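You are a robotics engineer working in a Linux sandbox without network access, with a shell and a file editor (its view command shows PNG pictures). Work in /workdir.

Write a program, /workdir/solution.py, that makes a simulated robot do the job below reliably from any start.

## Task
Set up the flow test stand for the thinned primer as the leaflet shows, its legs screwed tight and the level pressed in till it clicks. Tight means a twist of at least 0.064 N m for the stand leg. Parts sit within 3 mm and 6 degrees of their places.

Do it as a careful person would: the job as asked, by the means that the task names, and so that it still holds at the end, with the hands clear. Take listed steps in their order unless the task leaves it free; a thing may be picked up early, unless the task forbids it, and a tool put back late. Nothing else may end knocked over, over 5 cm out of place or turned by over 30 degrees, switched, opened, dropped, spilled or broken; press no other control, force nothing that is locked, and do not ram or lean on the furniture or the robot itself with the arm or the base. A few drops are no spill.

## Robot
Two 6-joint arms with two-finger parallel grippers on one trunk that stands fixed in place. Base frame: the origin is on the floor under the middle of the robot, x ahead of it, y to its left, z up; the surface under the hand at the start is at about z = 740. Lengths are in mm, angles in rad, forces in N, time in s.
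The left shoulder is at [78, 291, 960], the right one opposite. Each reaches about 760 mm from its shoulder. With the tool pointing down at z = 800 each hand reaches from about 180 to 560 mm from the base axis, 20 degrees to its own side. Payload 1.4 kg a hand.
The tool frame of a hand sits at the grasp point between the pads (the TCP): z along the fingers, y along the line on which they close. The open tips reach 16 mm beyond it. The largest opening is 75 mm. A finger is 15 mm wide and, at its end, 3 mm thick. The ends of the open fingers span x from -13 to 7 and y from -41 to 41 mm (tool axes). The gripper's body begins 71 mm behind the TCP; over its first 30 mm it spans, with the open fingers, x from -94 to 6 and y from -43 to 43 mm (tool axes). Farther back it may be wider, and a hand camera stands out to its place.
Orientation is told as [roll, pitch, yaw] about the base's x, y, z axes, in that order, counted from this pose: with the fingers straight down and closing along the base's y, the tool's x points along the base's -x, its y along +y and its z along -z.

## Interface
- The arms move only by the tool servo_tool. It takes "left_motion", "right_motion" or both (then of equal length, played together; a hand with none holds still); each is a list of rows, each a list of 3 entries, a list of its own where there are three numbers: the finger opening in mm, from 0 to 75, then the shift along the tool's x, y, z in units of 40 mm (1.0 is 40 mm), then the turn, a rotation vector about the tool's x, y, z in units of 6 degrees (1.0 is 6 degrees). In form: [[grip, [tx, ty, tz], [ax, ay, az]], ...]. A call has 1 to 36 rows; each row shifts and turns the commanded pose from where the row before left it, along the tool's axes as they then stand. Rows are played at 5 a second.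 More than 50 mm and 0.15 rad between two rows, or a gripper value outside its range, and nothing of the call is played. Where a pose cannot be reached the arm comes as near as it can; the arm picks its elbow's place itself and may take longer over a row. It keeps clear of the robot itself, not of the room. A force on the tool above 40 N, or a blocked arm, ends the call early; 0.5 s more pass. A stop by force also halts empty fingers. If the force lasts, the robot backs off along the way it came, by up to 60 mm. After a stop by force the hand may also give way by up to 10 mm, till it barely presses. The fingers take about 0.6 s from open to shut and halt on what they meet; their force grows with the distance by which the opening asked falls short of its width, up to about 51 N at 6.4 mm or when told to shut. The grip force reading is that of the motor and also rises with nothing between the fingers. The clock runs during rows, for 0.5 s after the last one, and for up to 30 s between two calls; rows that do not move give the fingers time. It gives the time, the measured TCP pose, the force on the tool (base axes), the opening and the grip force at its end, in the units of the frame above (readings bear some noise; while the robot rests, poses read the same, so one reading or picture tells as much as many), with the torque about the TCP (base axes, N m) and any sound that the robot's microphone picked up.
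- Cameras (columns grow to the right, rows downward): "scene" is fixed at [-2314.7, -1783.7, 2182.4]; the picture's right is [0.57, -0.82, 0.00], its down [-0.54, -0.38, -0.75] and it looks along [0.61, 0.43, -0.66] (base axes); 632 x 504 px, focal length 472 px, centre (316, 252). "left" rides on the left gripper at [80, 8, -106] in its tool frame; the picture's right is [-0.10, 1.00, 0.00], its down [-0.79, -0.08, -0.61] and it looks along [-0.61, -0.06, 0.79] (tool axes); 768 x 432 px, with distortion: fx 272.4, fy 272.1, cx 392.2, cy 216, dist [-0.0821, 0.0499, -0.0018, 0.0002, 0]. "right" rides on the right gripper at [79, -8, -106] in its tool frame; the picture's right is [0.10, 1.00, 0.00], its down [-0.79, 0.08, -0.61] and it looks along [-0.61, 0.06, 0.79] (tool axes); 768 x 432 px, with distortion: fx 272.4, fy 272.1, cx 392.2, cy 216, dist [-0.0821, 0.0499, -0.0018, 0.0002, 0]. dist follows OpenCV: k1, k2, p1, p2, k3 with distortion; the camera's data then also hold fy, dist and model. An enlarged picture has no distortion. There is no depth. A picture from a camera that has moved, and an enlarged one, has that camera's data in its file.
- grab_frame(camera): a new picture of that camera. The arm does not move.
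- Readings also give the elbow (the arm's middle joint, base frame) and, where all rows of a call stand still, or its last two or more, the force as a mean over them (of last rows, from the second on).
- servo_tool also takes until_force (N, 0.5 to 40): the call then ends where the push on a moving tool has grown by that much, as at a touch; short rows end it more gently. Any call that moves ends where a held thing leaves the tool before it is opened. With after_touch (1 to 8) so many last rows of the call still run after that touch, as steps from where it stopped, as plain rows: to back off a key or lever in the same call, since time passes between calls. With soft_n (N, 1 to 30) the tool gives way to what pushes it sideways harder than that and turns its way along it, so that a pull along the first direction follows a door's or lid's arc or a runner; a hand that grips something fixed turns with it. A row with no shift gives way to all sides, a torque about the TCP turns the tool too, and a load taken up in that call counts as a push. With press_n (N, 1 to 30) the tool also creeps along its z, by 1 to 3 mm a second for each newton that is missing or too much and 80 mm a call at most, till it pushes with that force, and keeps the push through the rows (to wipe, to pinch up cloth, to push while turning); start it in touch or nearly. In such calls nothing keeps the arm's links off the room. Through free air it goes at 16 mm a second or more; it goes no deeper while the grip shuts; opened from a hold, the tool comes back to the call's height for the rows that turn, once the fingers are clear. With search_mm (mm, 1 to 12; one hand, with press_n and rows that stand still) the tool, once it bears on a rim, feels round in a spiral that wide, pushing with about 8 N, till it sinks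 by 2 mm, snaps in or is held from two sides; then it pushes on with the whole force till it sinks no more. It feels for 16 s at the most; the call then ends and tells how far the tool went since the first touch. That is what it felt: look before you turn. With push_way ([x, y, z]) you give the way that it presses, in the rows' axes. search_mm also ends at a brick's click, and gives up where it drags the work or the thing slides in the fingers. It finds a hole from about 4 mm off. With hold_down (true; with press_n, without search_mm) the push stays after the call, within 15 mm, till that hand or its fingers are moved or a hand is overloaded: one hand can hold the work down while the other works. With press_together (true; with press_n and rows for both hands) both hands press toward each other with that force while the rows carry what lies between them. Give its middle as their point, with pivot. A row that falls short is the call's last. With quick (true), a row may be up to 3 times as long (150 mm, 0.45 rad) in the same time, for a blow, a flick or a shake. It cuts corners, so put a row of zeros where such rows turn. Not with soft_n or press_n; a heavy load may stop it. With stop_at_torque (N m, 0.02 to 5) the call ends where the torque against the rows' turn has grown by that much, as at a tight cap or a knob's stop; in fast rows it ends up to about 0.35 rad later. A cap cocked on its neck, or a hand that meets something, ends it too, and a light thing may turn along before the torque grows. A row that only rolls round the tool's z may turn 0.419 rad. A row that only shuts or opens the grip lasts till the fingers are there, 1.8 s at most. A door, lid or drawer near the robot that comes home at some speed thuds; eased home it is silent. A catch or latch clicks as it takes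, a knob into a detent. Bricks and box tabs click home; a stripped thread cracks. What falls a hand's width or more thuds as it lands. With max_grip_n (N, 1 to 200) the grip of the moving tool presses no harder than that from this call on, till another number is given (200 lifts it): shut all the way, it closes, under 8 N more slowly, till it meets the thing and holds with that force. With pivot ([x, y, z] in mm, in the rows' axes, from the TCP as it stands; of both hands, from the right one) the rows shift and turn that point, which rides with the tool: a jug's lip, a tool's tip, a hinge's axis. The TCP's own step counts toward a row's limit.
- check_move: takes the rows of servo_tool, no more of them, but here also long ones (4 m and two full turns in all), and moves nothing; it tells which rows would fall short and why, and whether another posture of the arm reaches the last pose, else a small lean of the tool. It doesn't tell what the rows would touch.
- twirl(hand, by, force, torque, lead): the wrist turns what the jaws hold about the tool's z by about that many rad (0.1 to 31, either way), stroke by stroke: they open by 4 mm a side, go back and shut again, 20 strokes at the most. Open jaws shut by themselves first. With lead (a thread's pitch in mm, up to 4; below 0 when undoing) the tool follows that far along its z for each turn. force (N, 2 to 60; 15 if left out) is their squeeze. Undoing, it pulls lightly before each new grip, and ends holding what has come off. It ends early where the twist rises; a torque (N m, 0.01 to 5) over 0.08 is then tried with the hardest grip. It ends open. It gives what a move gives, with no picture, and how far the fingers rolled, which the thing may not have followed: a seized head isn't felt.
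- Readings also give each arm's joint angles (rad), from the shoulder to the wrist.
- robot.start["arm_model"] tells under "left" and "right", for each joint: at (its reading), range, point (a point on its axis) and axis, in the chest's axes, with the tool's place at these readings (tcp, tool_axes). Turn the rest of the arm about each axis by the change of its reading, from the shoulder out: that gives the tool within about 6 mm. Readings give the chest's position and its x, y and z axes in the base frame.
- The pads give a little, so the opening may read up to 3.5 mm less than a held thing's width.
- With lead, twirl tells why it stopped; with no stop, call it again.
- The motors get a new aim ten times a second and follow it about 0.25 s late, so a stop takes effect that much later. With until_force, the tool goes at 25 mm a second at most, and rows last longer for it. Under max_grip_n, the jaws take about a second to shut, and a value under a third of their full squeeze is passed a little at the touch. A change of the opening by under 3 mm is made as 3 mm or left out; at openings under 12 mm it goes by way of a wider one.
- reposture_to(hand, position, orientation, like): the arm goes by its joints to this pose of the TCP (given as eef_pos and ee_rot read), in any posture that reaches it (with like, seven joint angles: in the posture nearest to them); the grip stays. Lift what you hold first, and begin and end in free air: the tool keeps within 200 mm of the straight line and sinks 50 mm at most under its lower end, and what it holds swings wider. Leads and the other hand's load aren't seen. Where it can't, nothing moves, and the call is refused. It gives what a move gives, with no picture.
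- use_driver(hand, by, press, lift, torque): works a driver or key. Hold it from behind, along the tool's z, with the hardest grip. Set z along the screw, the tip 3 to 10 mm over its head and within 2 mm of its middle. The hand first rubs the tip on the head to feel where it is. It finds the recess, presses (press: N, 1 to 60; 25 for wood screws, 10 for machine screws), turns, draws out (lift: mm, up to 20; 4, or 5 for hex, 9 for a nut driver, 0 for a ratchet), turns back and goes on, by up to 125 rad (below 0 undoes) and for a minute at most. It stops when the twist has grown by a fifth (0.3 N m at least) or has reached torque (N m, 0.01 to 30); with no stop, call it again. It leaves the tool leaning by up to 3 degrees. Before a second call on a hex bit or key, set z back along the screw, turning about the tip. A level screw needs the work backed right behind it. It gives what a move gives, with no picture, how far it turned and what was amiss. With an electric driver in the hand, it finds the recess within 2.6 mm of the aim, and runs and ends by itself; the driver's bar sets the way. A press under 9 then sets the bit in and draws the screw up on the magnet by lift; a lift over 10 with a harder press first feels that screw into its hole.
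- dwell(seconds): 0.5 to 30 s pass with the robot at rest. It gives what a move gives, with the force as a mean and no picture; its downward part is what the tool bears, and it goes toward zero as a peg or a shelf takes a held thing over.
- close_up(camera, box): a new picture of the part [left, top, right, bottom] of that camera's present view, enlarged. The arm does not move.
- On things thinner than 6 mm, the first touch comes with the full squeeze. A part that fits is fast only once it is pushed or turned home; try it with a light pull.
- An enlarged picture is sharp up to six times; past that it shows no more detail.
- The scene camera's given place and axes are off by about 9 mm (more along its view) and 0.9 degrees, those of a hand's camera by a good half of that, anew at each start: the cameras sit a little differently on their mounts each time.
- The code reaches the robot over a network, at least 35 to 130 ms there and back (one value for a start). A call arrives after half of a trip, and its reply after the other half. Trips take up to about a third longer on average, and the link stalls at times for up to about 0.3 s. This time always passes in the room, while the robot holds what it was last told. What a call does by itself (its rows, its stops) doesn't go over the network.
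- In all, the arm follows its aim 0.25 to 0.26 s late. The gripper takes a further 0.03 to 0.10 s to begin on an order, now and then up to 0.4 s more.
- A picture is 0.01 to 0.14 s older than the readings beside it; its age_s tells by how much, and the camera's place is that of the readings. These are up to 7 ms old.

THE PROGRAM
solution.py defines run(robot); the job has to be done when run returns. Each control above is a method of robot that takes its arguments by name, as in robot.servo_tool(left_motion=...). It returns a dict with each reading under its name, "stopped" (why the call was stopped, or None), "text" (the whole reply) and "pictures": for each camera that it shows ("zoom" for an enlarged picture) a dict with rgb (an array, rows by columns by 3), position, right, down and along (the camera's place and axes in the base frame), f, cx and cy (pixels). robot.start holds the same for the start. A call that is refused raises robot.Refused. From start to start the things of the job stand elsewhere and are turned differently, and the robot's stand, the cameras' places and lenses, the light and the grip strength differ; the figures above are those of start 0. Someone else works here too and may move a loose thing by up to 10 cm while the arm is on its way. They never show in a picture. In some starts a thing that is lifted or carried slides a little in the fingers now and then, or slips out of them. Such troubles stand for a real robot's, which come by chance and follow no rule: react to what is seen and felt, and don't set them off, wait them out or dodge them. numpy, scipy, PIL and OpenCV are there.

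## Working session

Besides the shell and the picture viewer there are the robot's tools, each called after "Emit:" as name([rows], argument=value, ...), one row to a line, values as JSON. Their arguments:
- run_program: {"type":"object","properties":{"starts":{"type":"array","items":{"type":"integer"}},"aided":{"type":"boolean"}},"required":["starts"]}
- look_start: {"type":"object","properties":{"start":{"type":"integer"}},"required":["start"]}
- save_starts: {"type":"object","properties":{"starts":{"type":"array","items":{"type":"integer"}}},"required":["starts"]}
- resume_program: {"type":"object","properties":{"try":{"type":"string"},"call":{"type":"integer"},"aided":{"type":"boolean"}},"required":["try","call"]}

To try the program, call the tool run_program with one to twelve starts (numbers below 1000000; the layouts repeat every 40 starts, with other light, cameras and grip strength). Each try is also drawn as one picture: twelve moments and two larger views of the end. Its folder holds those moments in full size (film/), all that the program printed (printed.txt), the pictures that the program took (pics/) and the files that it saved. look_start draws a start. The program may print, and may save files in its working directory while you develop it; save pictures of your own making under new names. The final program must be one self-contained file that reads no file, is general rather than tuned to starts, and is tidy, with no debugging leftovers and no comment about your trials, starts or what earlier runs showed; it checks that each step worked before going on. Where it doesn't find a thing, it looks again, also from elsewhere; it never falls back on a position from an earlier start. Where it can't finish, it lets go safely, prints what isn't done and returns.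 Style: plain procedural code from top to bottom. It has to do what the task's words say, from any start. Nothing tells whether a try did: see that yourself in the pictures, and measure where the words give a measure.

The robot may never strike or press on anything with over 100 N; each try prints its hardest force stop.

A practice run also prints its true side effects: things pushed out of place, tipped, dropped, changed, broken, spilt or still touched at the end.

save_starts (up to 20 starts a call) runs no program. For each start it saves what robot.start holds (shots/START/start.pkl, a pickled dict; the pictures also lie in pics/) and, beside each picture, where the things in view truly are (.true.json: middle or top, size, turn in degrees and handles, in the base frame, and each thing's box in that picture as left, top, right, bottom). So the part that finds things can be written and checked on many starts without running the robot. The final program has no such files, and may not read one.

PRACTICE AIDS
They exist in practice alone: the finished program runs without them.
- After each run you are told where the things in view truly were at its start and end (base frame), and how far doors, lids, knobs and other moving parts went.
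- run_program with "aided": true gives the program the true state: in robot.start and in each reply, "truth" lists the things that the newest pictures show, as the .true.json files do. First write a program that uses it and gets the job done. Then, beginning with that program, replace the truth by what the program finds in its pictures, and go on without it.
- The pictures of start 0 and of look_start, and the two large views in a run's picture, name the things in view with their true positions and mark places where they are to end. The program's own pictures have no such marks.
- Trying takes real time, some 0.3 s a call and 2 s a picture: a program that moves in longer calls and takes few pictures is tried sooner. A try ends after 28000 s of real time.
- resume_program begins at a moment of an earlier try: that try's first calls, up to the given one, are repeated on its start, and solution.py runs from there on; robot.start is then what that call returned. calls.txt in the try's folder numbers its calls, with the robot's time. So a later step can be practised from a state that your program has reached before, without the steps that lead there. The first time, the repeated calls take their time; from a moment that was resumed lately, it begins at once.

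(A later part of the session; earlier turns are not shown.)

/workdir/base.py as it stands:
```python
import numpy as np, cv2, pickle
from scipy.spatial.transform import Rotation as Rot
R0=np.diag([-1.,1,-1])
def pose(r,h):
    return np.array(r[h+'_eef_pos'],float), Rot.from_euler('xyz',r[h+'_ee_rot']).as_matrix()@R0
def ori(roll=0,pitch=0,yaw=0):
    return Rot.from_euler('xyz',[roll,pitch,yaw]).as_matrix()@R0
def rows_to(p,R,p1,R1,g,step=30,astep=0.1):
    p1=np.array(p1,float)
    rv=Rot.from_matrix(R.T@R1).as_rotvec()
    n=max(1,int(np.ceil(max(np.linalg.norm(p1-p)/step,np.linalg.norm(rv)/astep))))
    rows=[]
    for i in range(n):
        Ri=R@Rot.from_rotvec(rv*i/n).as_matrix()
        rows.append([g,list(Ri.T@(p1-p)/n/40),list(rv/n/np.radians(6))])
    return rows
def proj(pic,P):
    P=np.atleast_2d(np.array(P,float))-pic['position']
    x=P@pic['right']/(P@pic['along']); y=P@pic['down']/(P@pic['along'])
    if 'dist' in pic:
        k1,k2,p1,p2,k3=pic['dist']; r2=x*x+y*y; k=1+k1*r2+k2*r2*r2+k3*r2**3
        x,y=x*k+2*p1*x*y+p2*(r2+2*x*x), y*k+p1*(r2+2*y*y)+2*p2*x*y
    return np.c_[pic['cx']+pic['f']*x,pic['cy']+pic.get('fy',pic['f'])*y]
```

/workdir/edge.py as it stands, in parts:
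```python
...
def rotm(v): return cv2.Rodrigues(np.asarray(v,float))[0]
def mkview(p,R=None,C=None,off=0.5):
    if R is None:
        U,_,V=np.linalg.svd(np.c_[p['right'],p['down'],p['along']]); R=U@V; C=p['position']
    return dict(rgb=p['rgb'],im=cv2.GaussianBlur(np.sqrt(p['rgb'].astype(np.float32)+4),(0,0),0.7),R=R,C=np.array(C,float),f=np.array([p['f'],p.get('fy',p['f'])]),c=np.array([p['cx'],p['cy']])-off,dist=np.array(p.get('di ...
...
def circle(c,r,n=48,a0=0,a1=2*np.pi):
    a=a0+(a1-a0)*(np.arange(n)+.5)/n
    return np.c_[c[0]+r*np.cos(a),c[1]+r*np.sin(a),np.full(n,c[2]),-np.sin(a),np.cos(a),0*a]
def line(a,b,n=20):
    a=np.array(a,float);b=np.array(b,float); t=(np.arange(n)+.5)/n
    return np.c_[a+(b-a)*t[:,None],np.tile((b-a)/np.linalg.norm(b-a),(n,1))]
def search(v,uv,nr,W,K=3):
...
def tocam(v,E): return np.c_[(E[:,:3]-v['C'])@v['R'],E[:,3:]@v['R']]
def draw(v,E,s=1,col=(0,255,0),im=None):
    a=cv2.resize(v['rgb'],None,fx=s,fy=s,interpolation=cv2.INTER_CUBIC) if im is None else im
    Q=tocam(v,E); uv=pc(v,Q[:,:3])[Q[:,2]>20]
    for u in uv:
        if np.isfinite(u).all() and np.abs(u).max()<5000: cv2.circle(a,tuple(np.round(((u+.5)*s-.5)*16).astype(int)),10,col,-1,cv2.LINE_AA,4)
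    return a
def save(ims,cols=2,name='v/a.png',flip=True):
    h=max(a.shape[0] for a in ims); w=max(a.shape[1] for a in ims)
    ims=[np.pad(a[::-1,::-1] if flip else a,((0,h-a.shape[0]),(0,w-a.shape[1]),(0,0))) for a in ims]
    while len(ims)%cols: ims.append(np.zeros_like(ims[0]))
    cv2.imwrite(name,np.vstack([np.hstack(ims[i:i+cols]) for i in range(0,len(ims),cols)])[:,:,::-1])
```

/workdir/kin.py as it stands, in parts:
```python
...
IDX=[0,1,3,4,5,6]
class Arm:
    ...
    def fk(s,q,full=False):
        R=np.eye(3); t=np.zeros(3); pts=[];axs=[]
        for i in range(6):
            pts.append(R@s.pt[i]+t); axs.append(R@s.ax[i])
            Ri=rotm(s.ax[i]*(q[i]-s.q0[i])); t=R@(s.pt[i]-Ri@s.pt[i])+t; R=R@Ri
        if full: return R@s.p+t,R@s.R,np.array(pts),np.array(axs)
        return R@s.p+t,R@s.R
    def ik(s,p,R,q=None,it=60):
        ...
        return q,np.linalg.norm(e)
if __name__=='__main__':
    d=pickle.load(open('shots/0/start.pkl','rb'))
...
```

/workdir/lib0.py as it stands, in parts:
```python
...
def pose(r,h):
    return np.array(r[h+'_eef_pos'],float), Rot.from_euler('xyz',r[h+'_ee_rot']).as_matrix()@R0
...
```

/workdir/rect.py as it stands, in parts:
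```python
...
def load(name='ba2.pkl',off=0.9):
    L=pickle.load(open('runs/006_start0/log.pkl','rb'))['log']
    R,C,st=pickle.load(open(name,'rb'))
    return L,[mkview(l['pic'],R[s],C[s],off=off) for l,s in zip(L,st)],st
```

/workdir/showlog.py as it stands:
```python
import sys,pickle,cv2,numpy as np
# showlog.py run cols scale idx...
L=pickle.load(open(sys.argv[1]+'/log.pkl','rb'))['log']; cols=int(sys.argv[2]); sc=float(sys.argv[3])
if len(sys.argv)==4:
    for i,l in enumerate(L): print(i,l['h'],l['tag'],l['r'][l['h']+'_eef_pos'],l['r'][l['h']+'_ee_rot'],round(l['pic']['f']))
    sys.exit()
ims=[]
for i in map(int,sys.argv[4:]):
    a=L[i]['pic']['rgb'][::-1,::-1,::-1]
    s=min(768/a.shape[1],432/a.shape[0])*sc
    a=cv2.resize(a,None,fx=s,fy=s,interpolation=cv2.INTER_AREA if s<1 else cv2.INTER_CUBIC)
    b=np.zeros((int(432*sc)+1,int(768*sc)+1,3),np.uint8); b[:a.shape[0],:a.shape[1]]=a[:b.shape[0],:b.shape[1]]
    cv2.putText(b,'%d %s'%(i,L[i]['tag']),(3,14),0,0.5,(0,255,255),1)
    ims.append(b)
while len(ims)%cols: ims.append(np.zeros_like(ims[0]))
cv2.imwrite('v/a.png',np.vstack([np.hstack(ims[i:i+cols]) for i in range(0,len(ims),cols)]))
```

Emit:
run_program(starts=[0], aided=true)

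```text
start 0: the program ran to its end; ended at 102 s after 123 calls; force stops 0; side effects: none; picture: runs/008_start0/film.png
truly, at the start (base frame, mm): catch beaker middle [367.0, 371.0, 770.0], turned -125.0 degrees; cup ring middle [490.0, 190.0, 763.0], turned -90.0 degrees; flow cup middle [520.0, -171.0, 773.0], turned 72.0 degrees; paint sieve middle [406.0, -295.0, 758.0], turned 61.0 degrees; stopwatch middle [369.0, -47.0, 749.0], turned 68.0 degrees; stand leg middle [330.0, 240.0, 808.0], turned -90.0 degrees; stand leg middle [330.0, 190.0, 808.0], turned -90.0 degrees; stand leg middle [330.0, 140.0, 808.0], turned -90.0 degrees; bubble level middle [270.0, -86.0, 750.0], turned 101.0 degrees; air cap middle [400.0, -455.0, 767.0], turned -90.0 degrees; nozzle seal middle [325.0, -460.0, 757.0], turned -90.0 degrees
truly, at the end (base frame, mm): catch beaker middle [367.0, 371.0, 770.0], turned -125.0 degrees; cup ring middle [490.0, 190.0, 763.0], turned -90.0 degrees; flow cup middle [520.0, -171.0, 773.0], turned 72.0 degrees; paint sieve middle [406.0, -295.0, 758.0], turned 61.0 degrees; stopwatch middle [369.0, -47.0, 749.0], turned 68.0 degrees; stand leg middle [330.0, 240.0, 808.0], turned -90.0 degrees; stand leg middle [330.0, 190.0, 808.0], turned -90.0 degrees; stand leg middle [330.0, 140.0, 808.0], turned -90.0 degrees; bubble level middle [270.0, -86.0, 750.0], turned 101.0 degrees; nozzle seal middle [325.0, -460.0, 757.0], turned -90.0 degrees; air cap middle [400.0, -455.0, 767.0], turned -90.0 degrees; valve stem middle [325.0, -530.0, 773.0], turned -90.0 degrees; air filter middle [485.0, -475.0, 767.0], turned -90.0 degrees; air baffle middle [400.0, -525.0, 752.0], turned -90.0 degrees; valve spring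 middle [325.0, -595.0, 764.0], turned -90.0 degrees; paint nozzle middle [400.0, -595.0, 767.0], turned -90.0 degrees
```

```bash
cd /workdir; python3 showlog.py runs/008_start0 2 1 | cut -c1-80 | awk '{printf "%s:%s%s ", $1,substr($2,1,1),($3=="z"?"z":"")}'; python3 showlog.py runs/008_start0 2 1 1 2 4 5 7 8 32 33 34 45;
```

```text
0:l 1:lz 2:lz 3:l 4:lz 5:lz 6:l 7:lz 8:lz 9:l 10:lz 11:l 12:lz 13:l 14:lz 15:l 16:lz 17:l 18:lz 19:l 20:lz 21:l 22:lz 23:l 24:lz 25:l 26:lz 27:l 28:lz 29:l 30:lz 31:l 32:lz 33:lz 34:lz 35:l 36:lz 37:l 38:lz 39:l 40:lz 41:l 42:lz 43:lz 44:l 45:lz 46:l 47:r 48:rz 49:r 50:rz 51:r 52:rz 53:r 54:rz 55:r 56:rz 57:r 58:rz 59:r 60:rz 61:r 62:rz 63:r 64:rz 65:r 66:rz 67:r 68:rz 69:rz 70:r 71:r 72:rz 73:rz 74:rz 75:r 76:rz 77:r 78:rz 79:r 
```

View /workdir/v/a.png

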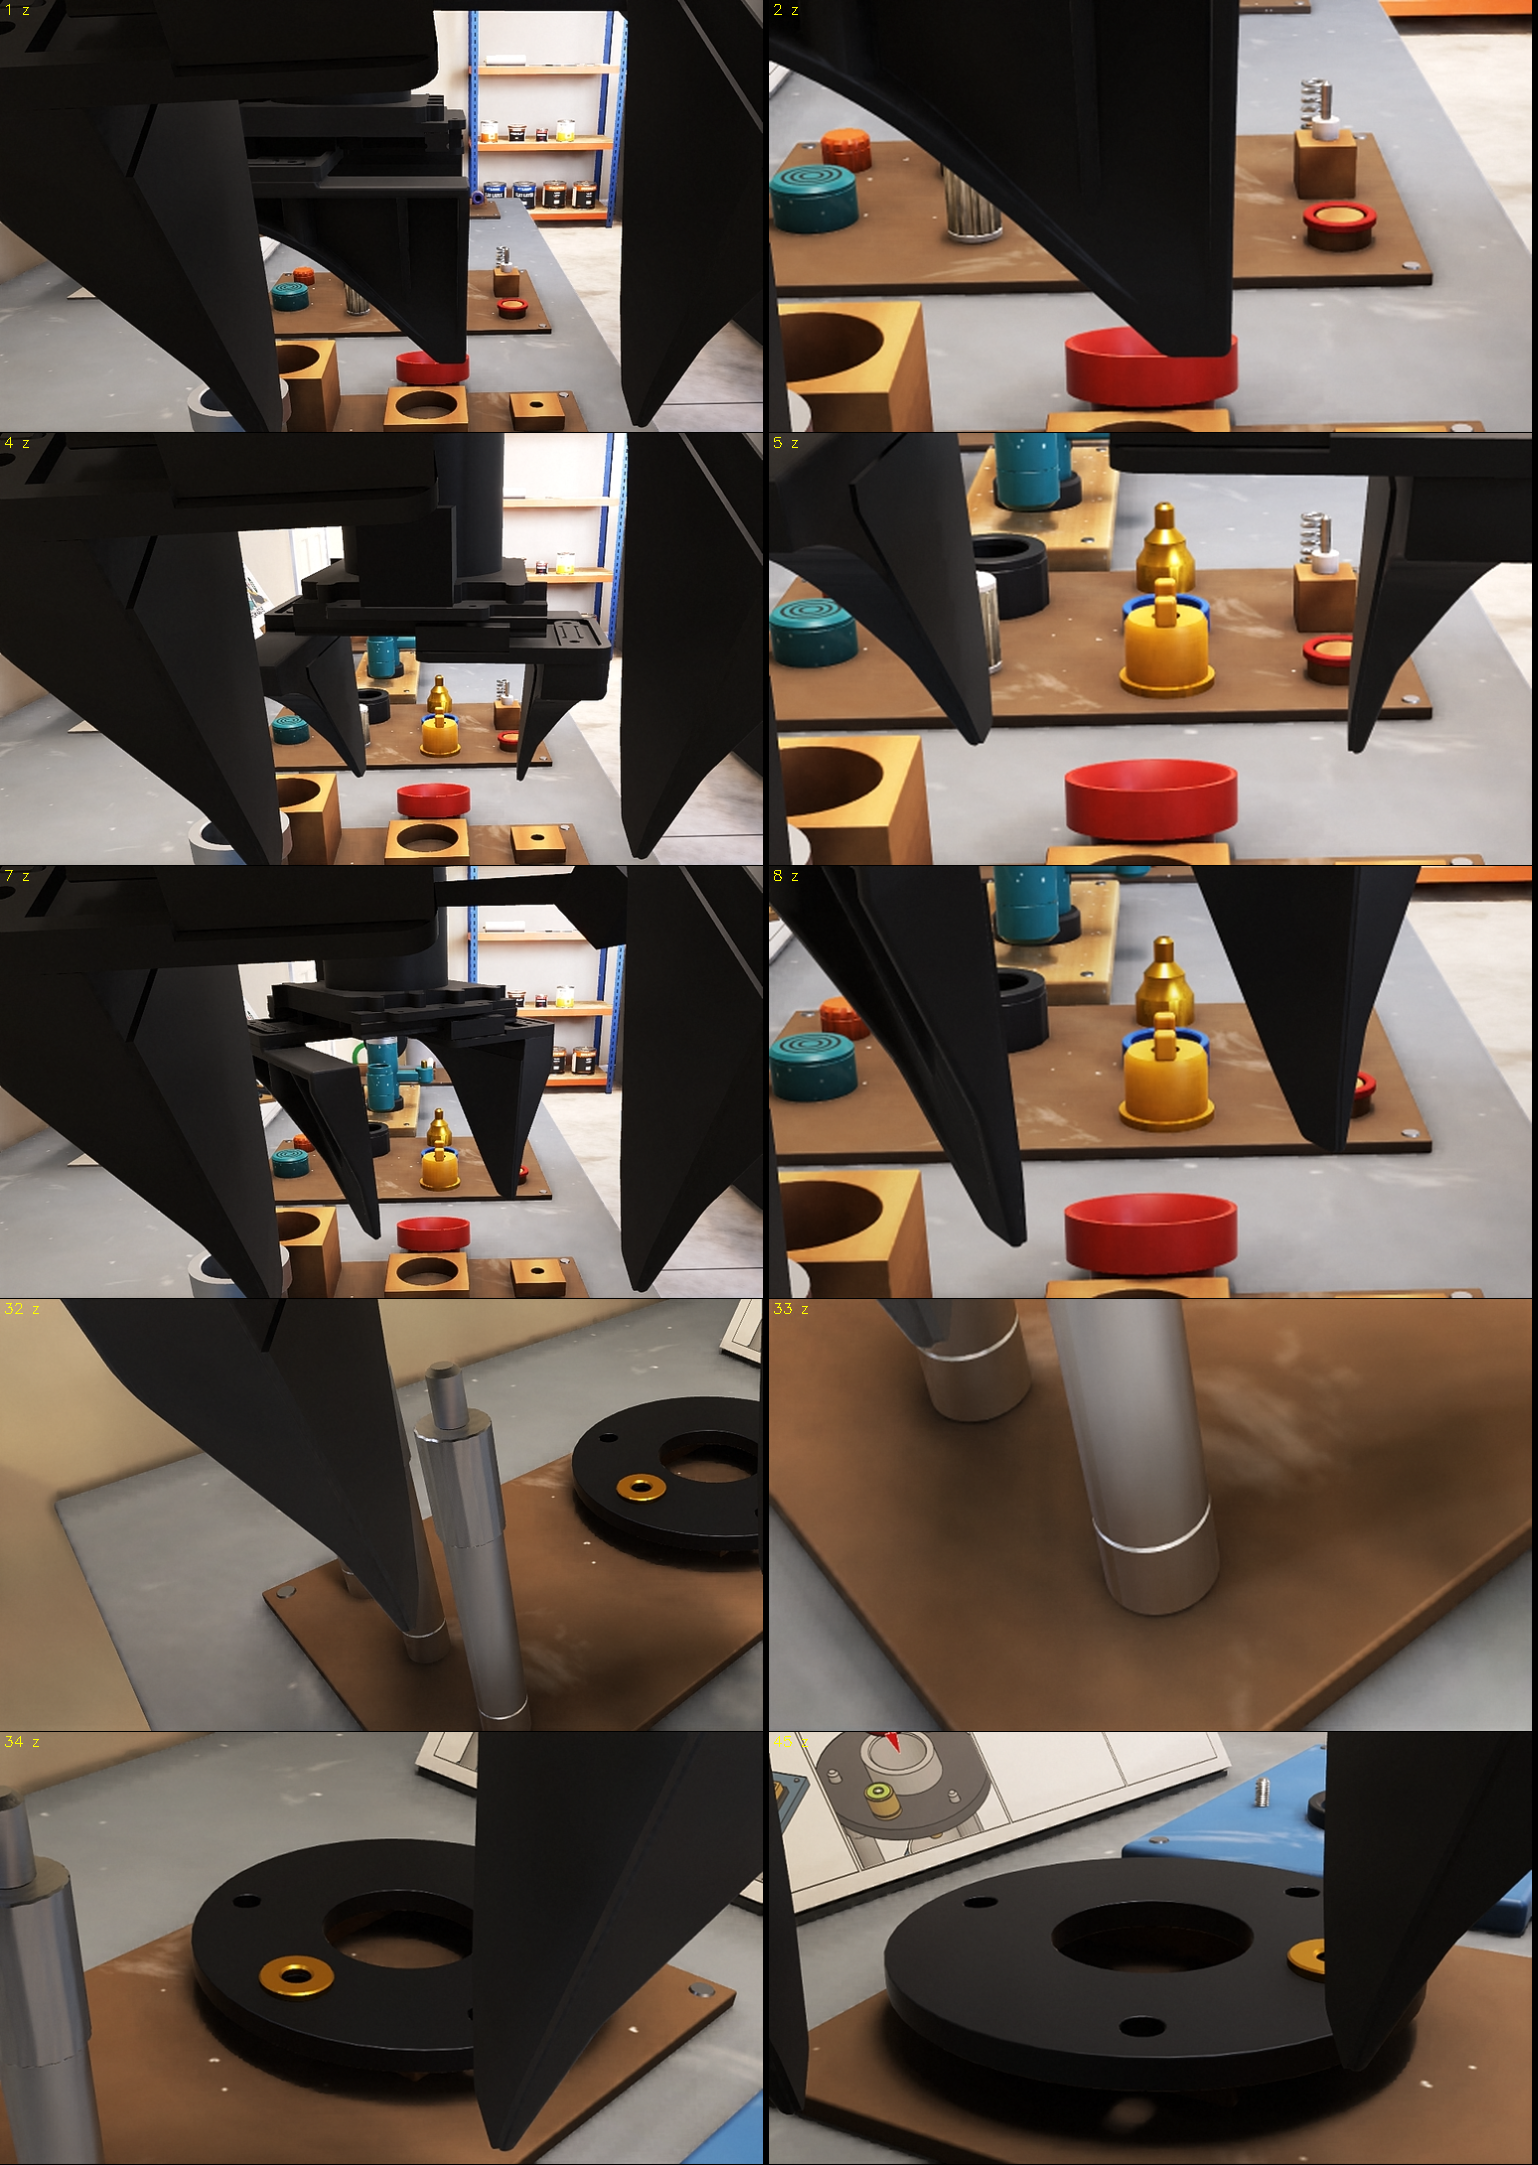

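```bash
cd /workdir; cat > solids.py <<'E'
from edge import *
def box(x0,x1,y0,y1,z0,z1): return dict(lo=np.array([x0,y0,z0],float),hi=np.array([x1,y1,z1],float))
def lathe(x,y,prof): return dict(at=np.array([x,y,0.]),prof=np.array(prof,float))
def outline(s,eye,n=None):
    # all edge samples of one solid in its frame
    if 'lo' in s:
        out=[]; lo,hi=s['lo'],s['hi']
        for a in range(3):
            b,c=(a+1)%3,(a+2)%3
            for u in (lo,hi):
                for w in (lo,hi):
                    p=lo.copy(); p[b]=u[b]; p[c]=w[c]; q=p.copy(); q[a]=hi[a]
                    out.append(line(p,q,s['n'][a]))
        return np.vstack(out)
    e=eye-s['at']; d=np.hypot(e[0],e[1]); az=np.arctan2(e[1],e[0]); out=[]
    for (r,z),n in zip(s['prof'],s['n']):
        if n: out.append(circle(s['at']+[0,0,z],r,n))
    for (r0,z0),(r1,z1),m in zip(s['prof'],s['prof'][1:],s['m']):
        if m:
            c=(r0+(r1-r0)/(z1-z0)*(e[2]-z0))/d
            for sg in (1,-1):
                a=az+sg*np.arccos(np.clip(c,-1,1)); u=np.array([np.cos(a),np.sin(a),0])
                out.append(line(s['at']+u*r0+[0,0,z0],s['at']+u*r1+[0,0,z1],m)*(1 if abs(c)<1 else np.nan))
    return np.vstack(out)
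def counts(s,step=4):
    if 'lo' in s: s['n']=np.maximum(1,((s['hi']-s['lo'])/step)).astype(int)
    else:
        s['n']=[0 if r<.5 else int(max(10,6.3*r/step)) for r,z in s['prof']]
        s['m']=[int(abs(b[1]-a[1])/step*1.5) for a,b in zip(s['prof'],s['prof'][1:])]
    return s
def hides(s,eye,P):
    d=eye-P; t0=0.4/np.linalg.norm(d,axis=1)
    if 'lo' in s:
        a=(s['lo']+.03-P)/d; b=(s['hi']-.03-P)/d
        return np.maximum(np.minimum(a,b).max(1),t0*.1)<np.minimum(np.maximum(a,b).min(1),1)
    P=P-s['at']; hit=np.zeros(len(P),bool)
    for (r0,z0),(r1,z1) in zip(s['prof'],s['prof'][1:]):
        if abs(z1-z0)<1e-6:
            t=(z0-P[:,2])/d[:,2]; r=np.hypot(*(P[:,:2]+t[:,None]*d[:,:2]).T)
            hit|=(t>t0)&(t<1)&(r>min(r0,r1))&(r<max(r0,r1))
        else:
            k=(r1-r0)/(z1-z0); r=r0+k*(P[:,2]-z0); kd=k*d[:,2]
            A=(d[:,:2]**2).sum(1)-kd*kd; B=(P[:,:2]*d[:,:2]).sum(1)-r*kd; C=(P[:,:2]**2).sum(1)-r*r
            q=np.sqrt(B*B-A*C)
            for t in ((-B+q)/A,(-B-q)/A):
                z=P[:,2]+t*d[:,2]; hit|=(t>t0)&(t<1)&(z>min(z0,z1))&(z<max(z0,z1))
    return hit
np.seterr(all='ignore')
E
cat > armfit0.py <<'E'
from edge import *
from kin import Arm,IDX,pose
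from scipy.optimize import least_squares
D=pickle.load(open('runs/006_start0/log.pkl','rb')); L=D['log']
R,C,st=pickle.load(open('ba2.pkl','rb')); out={}
for h in ('left','right'):
    A=Arm(D['start'],h); obs=[]
    for l,s in zip(L,st):
        if l['h']==h and l['tag']!='z':
            p,Rr=pose(l['r'],h); q,_=A.ik(p,Rr,l['qc']); v=mkview(l['pic']); obs.append((q,R[s],C[s])); c=Rr.T@(v['C']-p); cR=Rr.T@v['R']
    def res(x):
        e=[]
        for q,Rc,Cc in obs:
            p,Rr=A.fk(q+x[:6]); e.append(np.r_[p+Rr@(c+x[6:9])+x[12:15]-Cc,200*Rot.from_matrix(Rr@rotm(x[9:12])@cR@Rc.T).as_rotvec()])
        res.e=np.array(e)
        return np.r_[np.ravel(e),x/np.r_[[.05]*6,5,5,5,.01,.01,.01,1,1,1]]
    x=least_squares(res,np.zeros(15),loss='soft_l1').x; res(x); print(h,np.degrees(x[:6]),x[6:9],np.degrees(x[9:12]),x[12:]); print(res.e)
    out[h]=(x,c,cR)
pickle.dump(out,open('arm0.pkl','wb'))
E
python3 armfit0.py
```

```text
left [-0.48  0.09  0.14  0.65 -0.42  2.65] [ 1.16 -0.87  0.24] [-0.23  0.18 -0.05] [ 1.84  0.34 -0.17]
[[ 0.26 -0.71  0.16 -0.09  0.8  -0.41]
 [ 0.33  0.48  0.19 -0.1   0.71  0.27]
 [ 0.1   1.26 -0.15 -0.3   0.27  0.27]
 [-0.14  0.38 -0.1  -0.28  0.24  0.06]
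 [-0.27 -1.   -0.14  0.57 -0.86 -0.64]
 [-0.13 -0.53 -0.28 -1.72 -0.7  -0.42]
 [ 0.26  0.07  0.18 -0.72 -0.9   0.78]
 [ 0.41 -0.06 -0.85 -1.49 -1.65  0.75]
 [-1.05 -1.12  0.9  -0.48  0.12 -0.38]
 [-0.42  0.95 -0.55  0.16  0.89 -0.01]
 [ 0.02 -0.14 -0.24 -0.31  0.12  0.44]
 [-0.91  0.2   0.43  1.24  0.66  0.56]
 [ 0.11 -0.15  0.74  0.92  0.85 -0.88]]
right [ 0.27  0.22  0.26 -0.03  0.98  0.96] [-6.17 -0.13  4.65] [ 0.31 -0.44  0.05] [-0.09  0.37  0.22]
[[ 0.64 -1.39  0.6   0.62  0.26  0.24]
 [ 0.52  0.26 -0.15 -0.47  0.87  0.47]
 [ 0.17 -1.18 -0.56 -0.35  0.27 -0.35]
 [-0.51  0.55 -0.15 -0.67  0.44  0.63]
 [-0.67  0.83 -0.04  0.1  -0.23  0.39]
 [-0.13 -0.11  1.24  1.97  0.44  0.99]
 [ 0.37 -1.58  0.39  2.18  0.29 -0.16]
 [ 1.93 -1.03  0.75 -0.98  0.21 -0.75]
 [-1.43  0.61  0.05  0.57 -0.36  0.81]
 [-1.29  0.01  0.21  1.3  -0.46  0.31]
 [-1.79  1.56 -0.82  1.29  0.23  0.57]
 [ 4.14  6.14 -9.01  2.62 -1.97 -1.31]
 [-0.02 -0.66 -1.45  0.23 -0.21 -0.59]
 [-1.29 -0.6  -0.52 -0.56  0.66 -0.48]
 [ 0.47  0.41  0.8  -1.    1.82 -0.13]
 [ 1.03 -0.13  0.42 -0.75  1.59  0.45]]
```

```bash
cd /workdir; cat > geo.py <<'E'
from solids import *
from kin import Arm,IDX,pose
import sys,os
G=dict(pz=752,px0=415,px1=555,py0=-142,py1=78,sx0=425,sx1=545,sy0=-132,sy1=68,sr=3.5,sz=752.8,
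 cx=480,cy=0,ro=32,ri=27,rz=758,rc=29,rz2=756,
 ax=533,bx=457,by=48.5,stz=763,str=3,
 kx0=451.5,kx1=519.5,ky0=-130,ky1=-78,kz=758,kw=3,kl=11,
 tz=746,tx0=294,tx1=558,ty0=111,ty1=269,ti=7.5,
 ux0=295,ux1=558,uy0=-284,uy1=-196,
 vx0=291,vx1=594,vy0=-625,vy1=-420,
 b1x=515,b1y=-240,b1w=34,b1z=790,b1r=27,b2x=410,b2y=-240,b2w=29,b2z=758,b2r=22.3,b3x=330,b3y=-240,b3w=18,b3z=757,b3r=4.8,
 gz=766,gz0=758,gr=25,ghr=4.6,gax=543,gbx=467,gby=48.5,gsx=442,gsr=11,gsz=769,gsi=4.2,
 lsz=858,lkz=830,lr=7.5,lkr=9,lpr=4,lpc=2.7,lpz=868.5,lgz=758,ex=242)
def scene(g):
    globals().update({k+'_':v for k,v in g.items()})
    S=[box(px0_,px1_,py0_,py1_,740,pz_),box(tx0_,tx1_,ty0_,ty1_,740,tz_),box(ux0_,ux1_,uy0_,uy1_,740,tz_),box(vx0_,vx1_,vy0_,vy1_,740,tz_)]
    for x in (sx0_,sx1_):
        for y in (sy0_,sy1_): S.append(lathe(x,y,[(sr_,sz_),(0,sz_)]))
    for x0,x1,y0,y1 in ((tx0_,tx1_,ty0_,ty1_),(ux0_,ux1_,uy0_,uy1_),(vx0_,vx1_,vy0_,vy1_)):
        for x in (x0+ti_,x1-ti_):
            for y in (y0+ti_,y1-ti_): S.append(lathe(x,y,[(sr_,tz_+sz_-pz_),(0,tz_+sz_-pz_)]))
    S.append(lathe(cx_,cy_,[(ro_,pz_),(ro_,rz_),(rc_,rz_),(ri_,rz2_),(ri_,pz_)]))
    for x,y in ((ax_,cy_),(bx_,cy_+by_),(bx_,cy_-by_)): S.append(lathe(x,y,[(str_,pz_),(str_,stz_-1.5),(str_-1,stz_),(0,stz_)]))
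    S+=[box(kx0_,kx1_,ky0_,ky0_+kw_,pz_,kz_),box(kx0_,kx1_,ky1_-kw_,ky1_,pz_,kz_)]
    for x in (kx0_,kx1_-kw_):
        S+=[box(x,x+kw_,ky0_+kw_,ky0_+kw_+kl_,pz_,kz_),box(x,x+kw_,ky1_-kw_-kl_,ky1_-kw_,pz_,kz_)]
    for x,y,w,z,r in ((b1x_,b1y_,b1w_,b1z_,b1r_),(b2x_,b2y_,b2w_,b2z_,b2r_),(b3x_,b3y_,b3w_,b3z_,b3r_)):
        S+=[box(x-w,x+w,y-w,y+w,tz_,z),lathe(x,y,[(r,z),(0,z)])]
    S.append(lathe(490,190,[(68,gz0_),(68,gz_),(gr_,gz_),(gr_,gz0_)]))
    for x,y in ((gax_,190),(gbx_,190+gby_),(gbx_,190-gby_)): S.append(lathe(x,y,[(ghr_,gz_),(0,gz_)]))
    S.append(lathe(gsx_,190,[(gsr_,gz_),(gsr_,gsz_),(gsi_,gsz_),(0,gsz_)]))
    for y in (140,190,240): S.append(lathe(330,y,[(lr_,746),(lr_,lgz_),(lr_,lkz_),(lkr_,lkz_),(lkr_,lsz_),(lpr_,lsz_),(lpr_,lpz_),(lpc_,870),(0,870)]))
    return S
def fingermask(v,h):
    # crude: the two dark finger triangles and the body, in normalised coordinates
    pass
D=pickle.load(open('runs/008_start0/log.pkl','rb')); L=D['log'][9:]
D7=pickle.load(open('runs/007_start0/log.pkl','rb'))['log']
FM={}
for h,i in (('left',1),('right',13)):
    v=mkview(D7[i]['pic']); m=(v['rgb'].max(2)<70).astype(np.uint8); m=cv2.morphologyEx(m,cv2.MORPH_CLOSE,np.ones((9,9))); n,lab=cv2.connectedComponents(m); FM[h]=(v,cv2.dilate((lab==lab[420,384]).astype(np.uint8),np.ones((7,7))))
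arm=pickle.load(open('arm0.pkl','rb')); V=[]; st=[]; k=-1; Q=[]
for l in L:
    h=l['h']; A=Arm(D['start'],h); x,c,cR=arm[h]; q,_=A.ik(*pose(l['r'],h),l['qc']); p,Rr=A.fk(q+x[:6])
    if l['tag']!='z': k+=1; Q.append((h,q,l['qc']))
    st.append(k); v=mkview(l['pic'],Rr@rotm(x[9:12])@cR,p+Rr@(c+x[6:9])+x[12:15]); v['h']=h; V.append(v)
NS=k+1; keys=list(G); g=np.array([G[k] for k in keys],float)
if os.path.exists('geo.pkl'):
    G2,cams,_=pickle.load(open('geo.pkl','rb')); g=np.array([G2.get(k,G[k]) for k in keys],float)
    for v,s in zip(V,st): v['R'],v['C']=cams[s]
def edges(g,eye,S0):
    S=scene(dict(zip(keys,g)))
    for a,b in zip(S,S0): a['n']=b['n']; a['m']=b.get('m')
    return np.vstack([outline(s,eye) for s in S])
S0=[counts(s,3) for s in scene(G)]
def visible(v,g):
    E=edges(g,v['C'],S0); ok=np.isfinite(E).all(1); E=np.nan_to_num(E)
    for s in scene(dict(zip(keys,g))): ok&=~hides(s,v['C'],E[:,:3])
    Qc=tocam(v,E); uv=pc(v,Qc[:,:3]); h,w=v['im'].shape[:2]; ok&=(Qc[:,2]>20)&(uv>3).all(1)&(uv<[w-4,h-4]).all(1)
    f,m=FM[v['h']]; u2=np.clip(np.nan_to_num(pc(f,Qc[:,:3])),0,[m.shape[1]-1,m.shape[0]-1]).astype(int); ok&=m[u2[:,1],u2[:,0]]==0
    return E,ok
if __name__=='__main__':
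  for W,free in eval(sys.argv[1]):
    Ds=[]; dE={}
    for v,s in zip(V,st):
        E,ok=visible(v,g); E=E[ok]; Qc=tocam(v,E); uv=pc(v,Qc[:,:3]); tg=pc(v,Qc[:,:3]+.1*Qc[:,3:])-uv; nr=(tg/np.linalg.norm(tg,axis=1)[:,None])[:,::-1]*[1,-1]
        Wv=W*(v['f'][0]/265)**.5; d,gr=search(v,uv,nr,round(Wv))
        JP=np.array([((pr(v,E[:,:3]+1e-3*e)-uv)*nr).sum(1)*1e3 for e in np.eye(3)]).T
        if free and s not in dE:
            E0=edges(g,v['C'],S0)[:,:3]; dE={s:np.array([(edges(g+1e-3*e,v['C'],S0)[:,:3]-E0)*1e3 for e in np.eye(len(g))])}
        Jg=np.einsum('kni,ni->nk',np.nan_to_num(dE[s][:,ok]),JP) if free else np.zeros((len(E),len(g)))
        Ds.append((s,np.c_[-JP,np.cross(JP,E[:,:3]-v['C'])/200,Jg],d,gr))
    n=6*NS+len(g); dx=np.zeros(n)
    for c in np.geomspace(W*.7,max(.5,W*.2),8):
        H=np.eye(n)*.05; b=np.zeros(n); stat=[]
        for s,J,d,gr in Ds:
            ix=np.r_[6*s+np.arange(6),6*NS+np.arange(len(g))]; sc=np.clip(gr/.25-1,0,None); sc=sc/(sc+2)
            e=d-(J@dx[ix])[:,None]; w=sc/(1+(e/c)**2)**2; j=w.argmax(1); r=np.arange(len(j)); w=w[r,j]
            H[np.ix_(ix,ix)]+=J.T@(J*w[:,None]); b[ix]+=J.T@(w*d[r,j]); stat.append(((np.abs(e[r,j])<.7)&(sc[r,j]>0)).mean())
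        dx=np.linalg.solve(H,b)
    for v,s in zip(V,st): v['C']=v['C']+dx[6*s:6*s+3]; v['R']=rotm(dx[6*s+3:6*s+6]/200)@v['R']
    g=g+dx[6*NS:]; print(W,np.mean(stat),np.min(stat),np.abs(dx[:6*NS]).max())
  sd=np.sqrt(np.diag(np.linalg.inv(H)))[6*NS:]
  print('  '.join('%s=%.2f(%.2f)'%a for a in zip(keys,g,sd))); print(np.array(stat))
  pickle.dump((dict(zip(keys,g)),{s:(v['R'],v['C']) for v,s in zip(V,st)},Q),open('geo.pkl','wb'))
E
rm -f geo.pkl; time python3 geo.py "[(6,0),(4,0),(6,1),(4,1),(3,1),(2,1),(2,1)]"
```

```text
6 0.44265985185158824 0.09743589743589744 6.077223459525223
4 0.49155449372048954 0.08333333333333333 3.600673065339368
6 0.7137449357659673 0.2634989200863931 5.775779334831676
4 0.7569993356633603 0.3119584055459272 1.3069531867362831
3 0.7585314253142962 0.29636048526863085 0.9982323486986363
2 0.7560986688891328 0.2604166666666667 0.7191103170298359
2 0.758842210499821 0.2708333333333333 1.3050871965709372
pz=751.21(0.04)  px0=415.63(0.04)  px1=558.99(0.06)  py0=-144.45(0.09)  py1=79.08(0.05)  sx0=426.22(0.06)  sx1=549.28(0.10)  sy0=-133.58(0.11)  sy1=67.80(0.07)  sr=3.30(0.02)  sz=752.33(0.05)  cx=480.43(0.04)  cy=-0.33(0.04)  ro=31.86(0.02)  ri=27.00(0.02)  rz=757.90(0.04)  rc=28.96(0.03)  rz2=756.12(0.05)  ax=534.62(0.07)  bx=457.56(0.05)  by=49.07(0.03)  stz=763.21(0.06)  str=2.93(0.02)  kx0=451.52(0.05)  kx1=519.41(0.07)  ky0=-131.61(0.08)  ky1=-79.70(0.06)  kz=758.87(0.04)  kw=2.76(0.03)  kl=10.94(0.05)  tz=744.96(0.02)  tx0=295.01(0.03)  tx1=560.25(0.07)  ty0=109.96(0.03)  ty1=270.13(0.04)  ti=7.96(0.04)  ux0=294.98(0.07)  ux1=560.08(0.17)  uy0=-286.02(0.13)  uy1=-195.79(0.09)  vx0=289.99(0.11)  vx1=594.93(0.16)  vy0=-626.82(0.33)  vy1=-421.12(0.18)  b1x=510.43(0.07)  b1y=-241.04(0.11)  b1w=32.82(0.02)  b1z=796.78(0.05)  b1r=25.69(0.03)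  b2x=410.14(0.05)  b2y=-240.98(0.11)  b2w=28.98(0.02)  b2z=758.77(0.04)  b2r=21.98(0.03)  b3x=330.04(0.06)  b3y=-241.02(0.12)  b3w=17.77(0.03)  b3z=756.80(0.06)  b3r=4.55(0.08)  gz=765.00(0.04)  gz0=757.83(0.06)  gr=25.72(0.03)  ghr=4.56(0.05)  gax=544.37(0.12)  gbx=467.39(0.07)  gby=49.05(0.08)  gsx=442.19(0.05)  gsr=10.79(0.04)  gsz=767.64(0.07)  gsi=4.14(0.07)  lsz=855.25(0.06)  lkz=825.84(0.15)  lr=7.99(0.01)  lkr=8.97(0.02)  lpr=3.96(0.02)  lpc=2.48(0.05)  lpz=867.90(0.09)  lgz=758.31(0.12)  ex=242.00(4.47)
[0.88 0.82 0.83 0.83 0.85 0.74 0.86 0.81 0.88 0.79 0.86 0.75 0.88 0.78 0.42 0.28 0.68 0.53 0.89 0.85 0.8  0.84 0.88 0.86 0.6  0.8  0.88 0.84 0.85 0.85 0.84 0.78 0.89 0.86 0.76 0.89 0.69 0.91 0.82
 0.81 0.82 0.82 0.75 0.57 0.77 0.75 0.8  0.27 0.83 0.75 0.8  0.72 0.82 0.77 0.83 0.86 0.79 0.73 0.76 0.41 0.53 0.73 0.78 0.69 0.31 0.64 0.74 0.84 0.72 0.82 0.8 ]
real	1m50.429s
user	1m52.859s
sys	0m0.599s
```

```bash
cd /workdir; cat > geo2.py <<'E'
import pickle,numpy as np
G,cams,Q=pickle.load(open('geo.pkl','rb'))
G.update(pz=752,px0=415.5,px1=558.5,py0=-143.8,py1=79.2,sx0=426,sx1=548.5,sy0=-133,sy1=68,sr=3.3,sz=753,cx=480,cy=0,ro=32,ri=27,rz=759,rc=29,rz2=757,ax=534,bx=457.18,by=48.94,stz=764,str=3,
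 kx0=451,kx1=519,ky0=-131,ky1=-79,kz=760,kw=3,kl=11,tz=746,tx0=295,tx1=560,ty0=110,ty1=270,ti=8,ux0=295,ux1=560,uy0=-285,uy1=-195,vx0=290,vx1=595,vy0=-625,vy1=-420,
 b1x=510,b1y=-240,b1w=32.7,b1z=798,b1r=25.7,b2x=410,b2y=-240,b2w=29,b2z=760,b2r=22,b3x=330,b3y=-240,b3w=17.7,b3z=758,b3r=4.6,gz=766,gz0=758,gr=25.7,ghr=4.6,gax=544,gbx=467.18,gby=48.94,gsx=442,gsr=11,gsz=769,gsi=4.15,
 lsz=856,lkz=826,lr=8,lkr=9,lpr=4,lpc=2.5,lpz=868.5,lgz=758.5)
pickle.dump((G,cams,Q),open('geo.pkl','wb'))
E
python3 geo2.py; python3 geo.py "[(14,0),(10,0),(7,0),(4,0),(2,0),(2,1)]"; cat > geo3.py <<'E'
from geo import *
ims=[]
for i in map(int,sys.argv[1:]):
    E,ok=visible(V[i],g); ims.append(draw(V[i],E[ok]))
save(ims)
E
python3 geo3.py 9 11 14 15 47 59 64 56
```

```text
14 0.6558186493733699 0.06306306306306306 6.064391268069516
10 0.6888191921186005 0.05357142857142857 2.6907183909438426
7 0.7082958670013787 0.08928571428571429 0.314773023941516
4 0.7347608397219108 0.3383838383838384 0.5119817411269477
2 0.7339357640058837 0.35858585858585856 0.38604647632436967
2 0.7753515183632125 0.2647058823529412 1.4307195205605228
pz=751.26(0.03)  px0=415.59(0.04)  px1=558.93(0.06)  py0=-144.29(0.09)  py1=79.13(0.04)  sx0=426.19(0.06)  sx1=549.27(0.10)  sy0=-133.49(0.10)  sy1=67.80(0.07)  sr=3.29(0.02)  sz=752.39(0.05)  cx=480.40(0.04)  cy=-0.32(0.04)  ro=31.86(0.02)  ri=27.00(0.02)  rz=757.95(0.04)  rc=28.98(0.03)  rz2=756.16(0.05)  ax=534.60(0.07)  bx=457.52(0.05)  by=49.07(0.03)  stz=763.24(0.06)  str=2.94(0.02)  kx0=451.48(0.05)  kx1=519.37(0.06)  ky0=-131.57(0.07)  ky1=-79.67(0.06)  kz=758.91(0.04)  kw=2.78(0.02)  kl=10.92(0.05)  tz=744.99(0.02)  tx0=295.01(0.03)  tx1=560.25(0.07)  ty0=109.97(0.03)  ty1=270.13(0.04)  ti=7.95(0.04)  ux0=294.97(0.07)  ux1=560.06(0.17)  uy0=-285.96(0.13)  uy1=-195.70(0.09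)  vx0=289.93(0.11)  vx1=594.97(0.16)  vy0=-626.83(0.33)  vy1=-421.10(0.18)  b1x=510.44(0.07)  b1y=-240.99(0.11)  b1w=32.82(0.02)  b1z=796.81(0.05)  b1r=25.70(0.03)  b2x=410.13(0.05)  b2y=-240.91(0.11)  b2w=28.99(0.02)  b2z=758.79(0.04)  b2r=21.99(0.03)  b3x=330.01(0.06)  b3y=-240.94(0.12)  b3w=17.76(0.03)  b3z=756.87(0.06)  b3r=4.57(0.07)  gz=765.03(0.04)  gz0=757.81(0.06)  gr=25.72(0.03)  ghr=4.58(0.04)  gax=544.37(0.12)  gbx=467.39(0.07)  gby=49.04(0.08)  gsx=442.20(0.05)  gsr=10.80(0.04)  gsz=767.68(0.07)  gsi=4.11(0.07)  lsz=855.24(0.06)  lkz=825.89(0.15)  lr=7.99(0.01)  lkr=8.97(0.02)  lpr=3.96(0.02)  lpc=2.51(0.05)  lpz=867.90(0.08)  lgz=758.34(0.12)  ex=242.00(4.47)
[0.87 0.83 0.82 0.82 0.84 0.75 0.86 0.8  0.88 0.8  0.87 0.76 0.88 0.8  0.85 0.74 0.88 0.84 0.88 0.84 0.79 0.84 0.88 0.86 0.58 0.79 0.88 0.84 0.85 0.84 0.84 0.77 0.89 0.85 0.76 0.88 0.69 0.91 0.81
 0.8  0.8  0.82 0.74 0.59 0.76 0.75 0.8  0.26 0.83 0.74 0.8  0.73 0.81 0.76 0.83 0.86 0.78 0.74 0.76 0.37 0.54 0.72 0.78 0.7  0.31 0.65 0.74 0.83 0.71 0.78 0.81]
```

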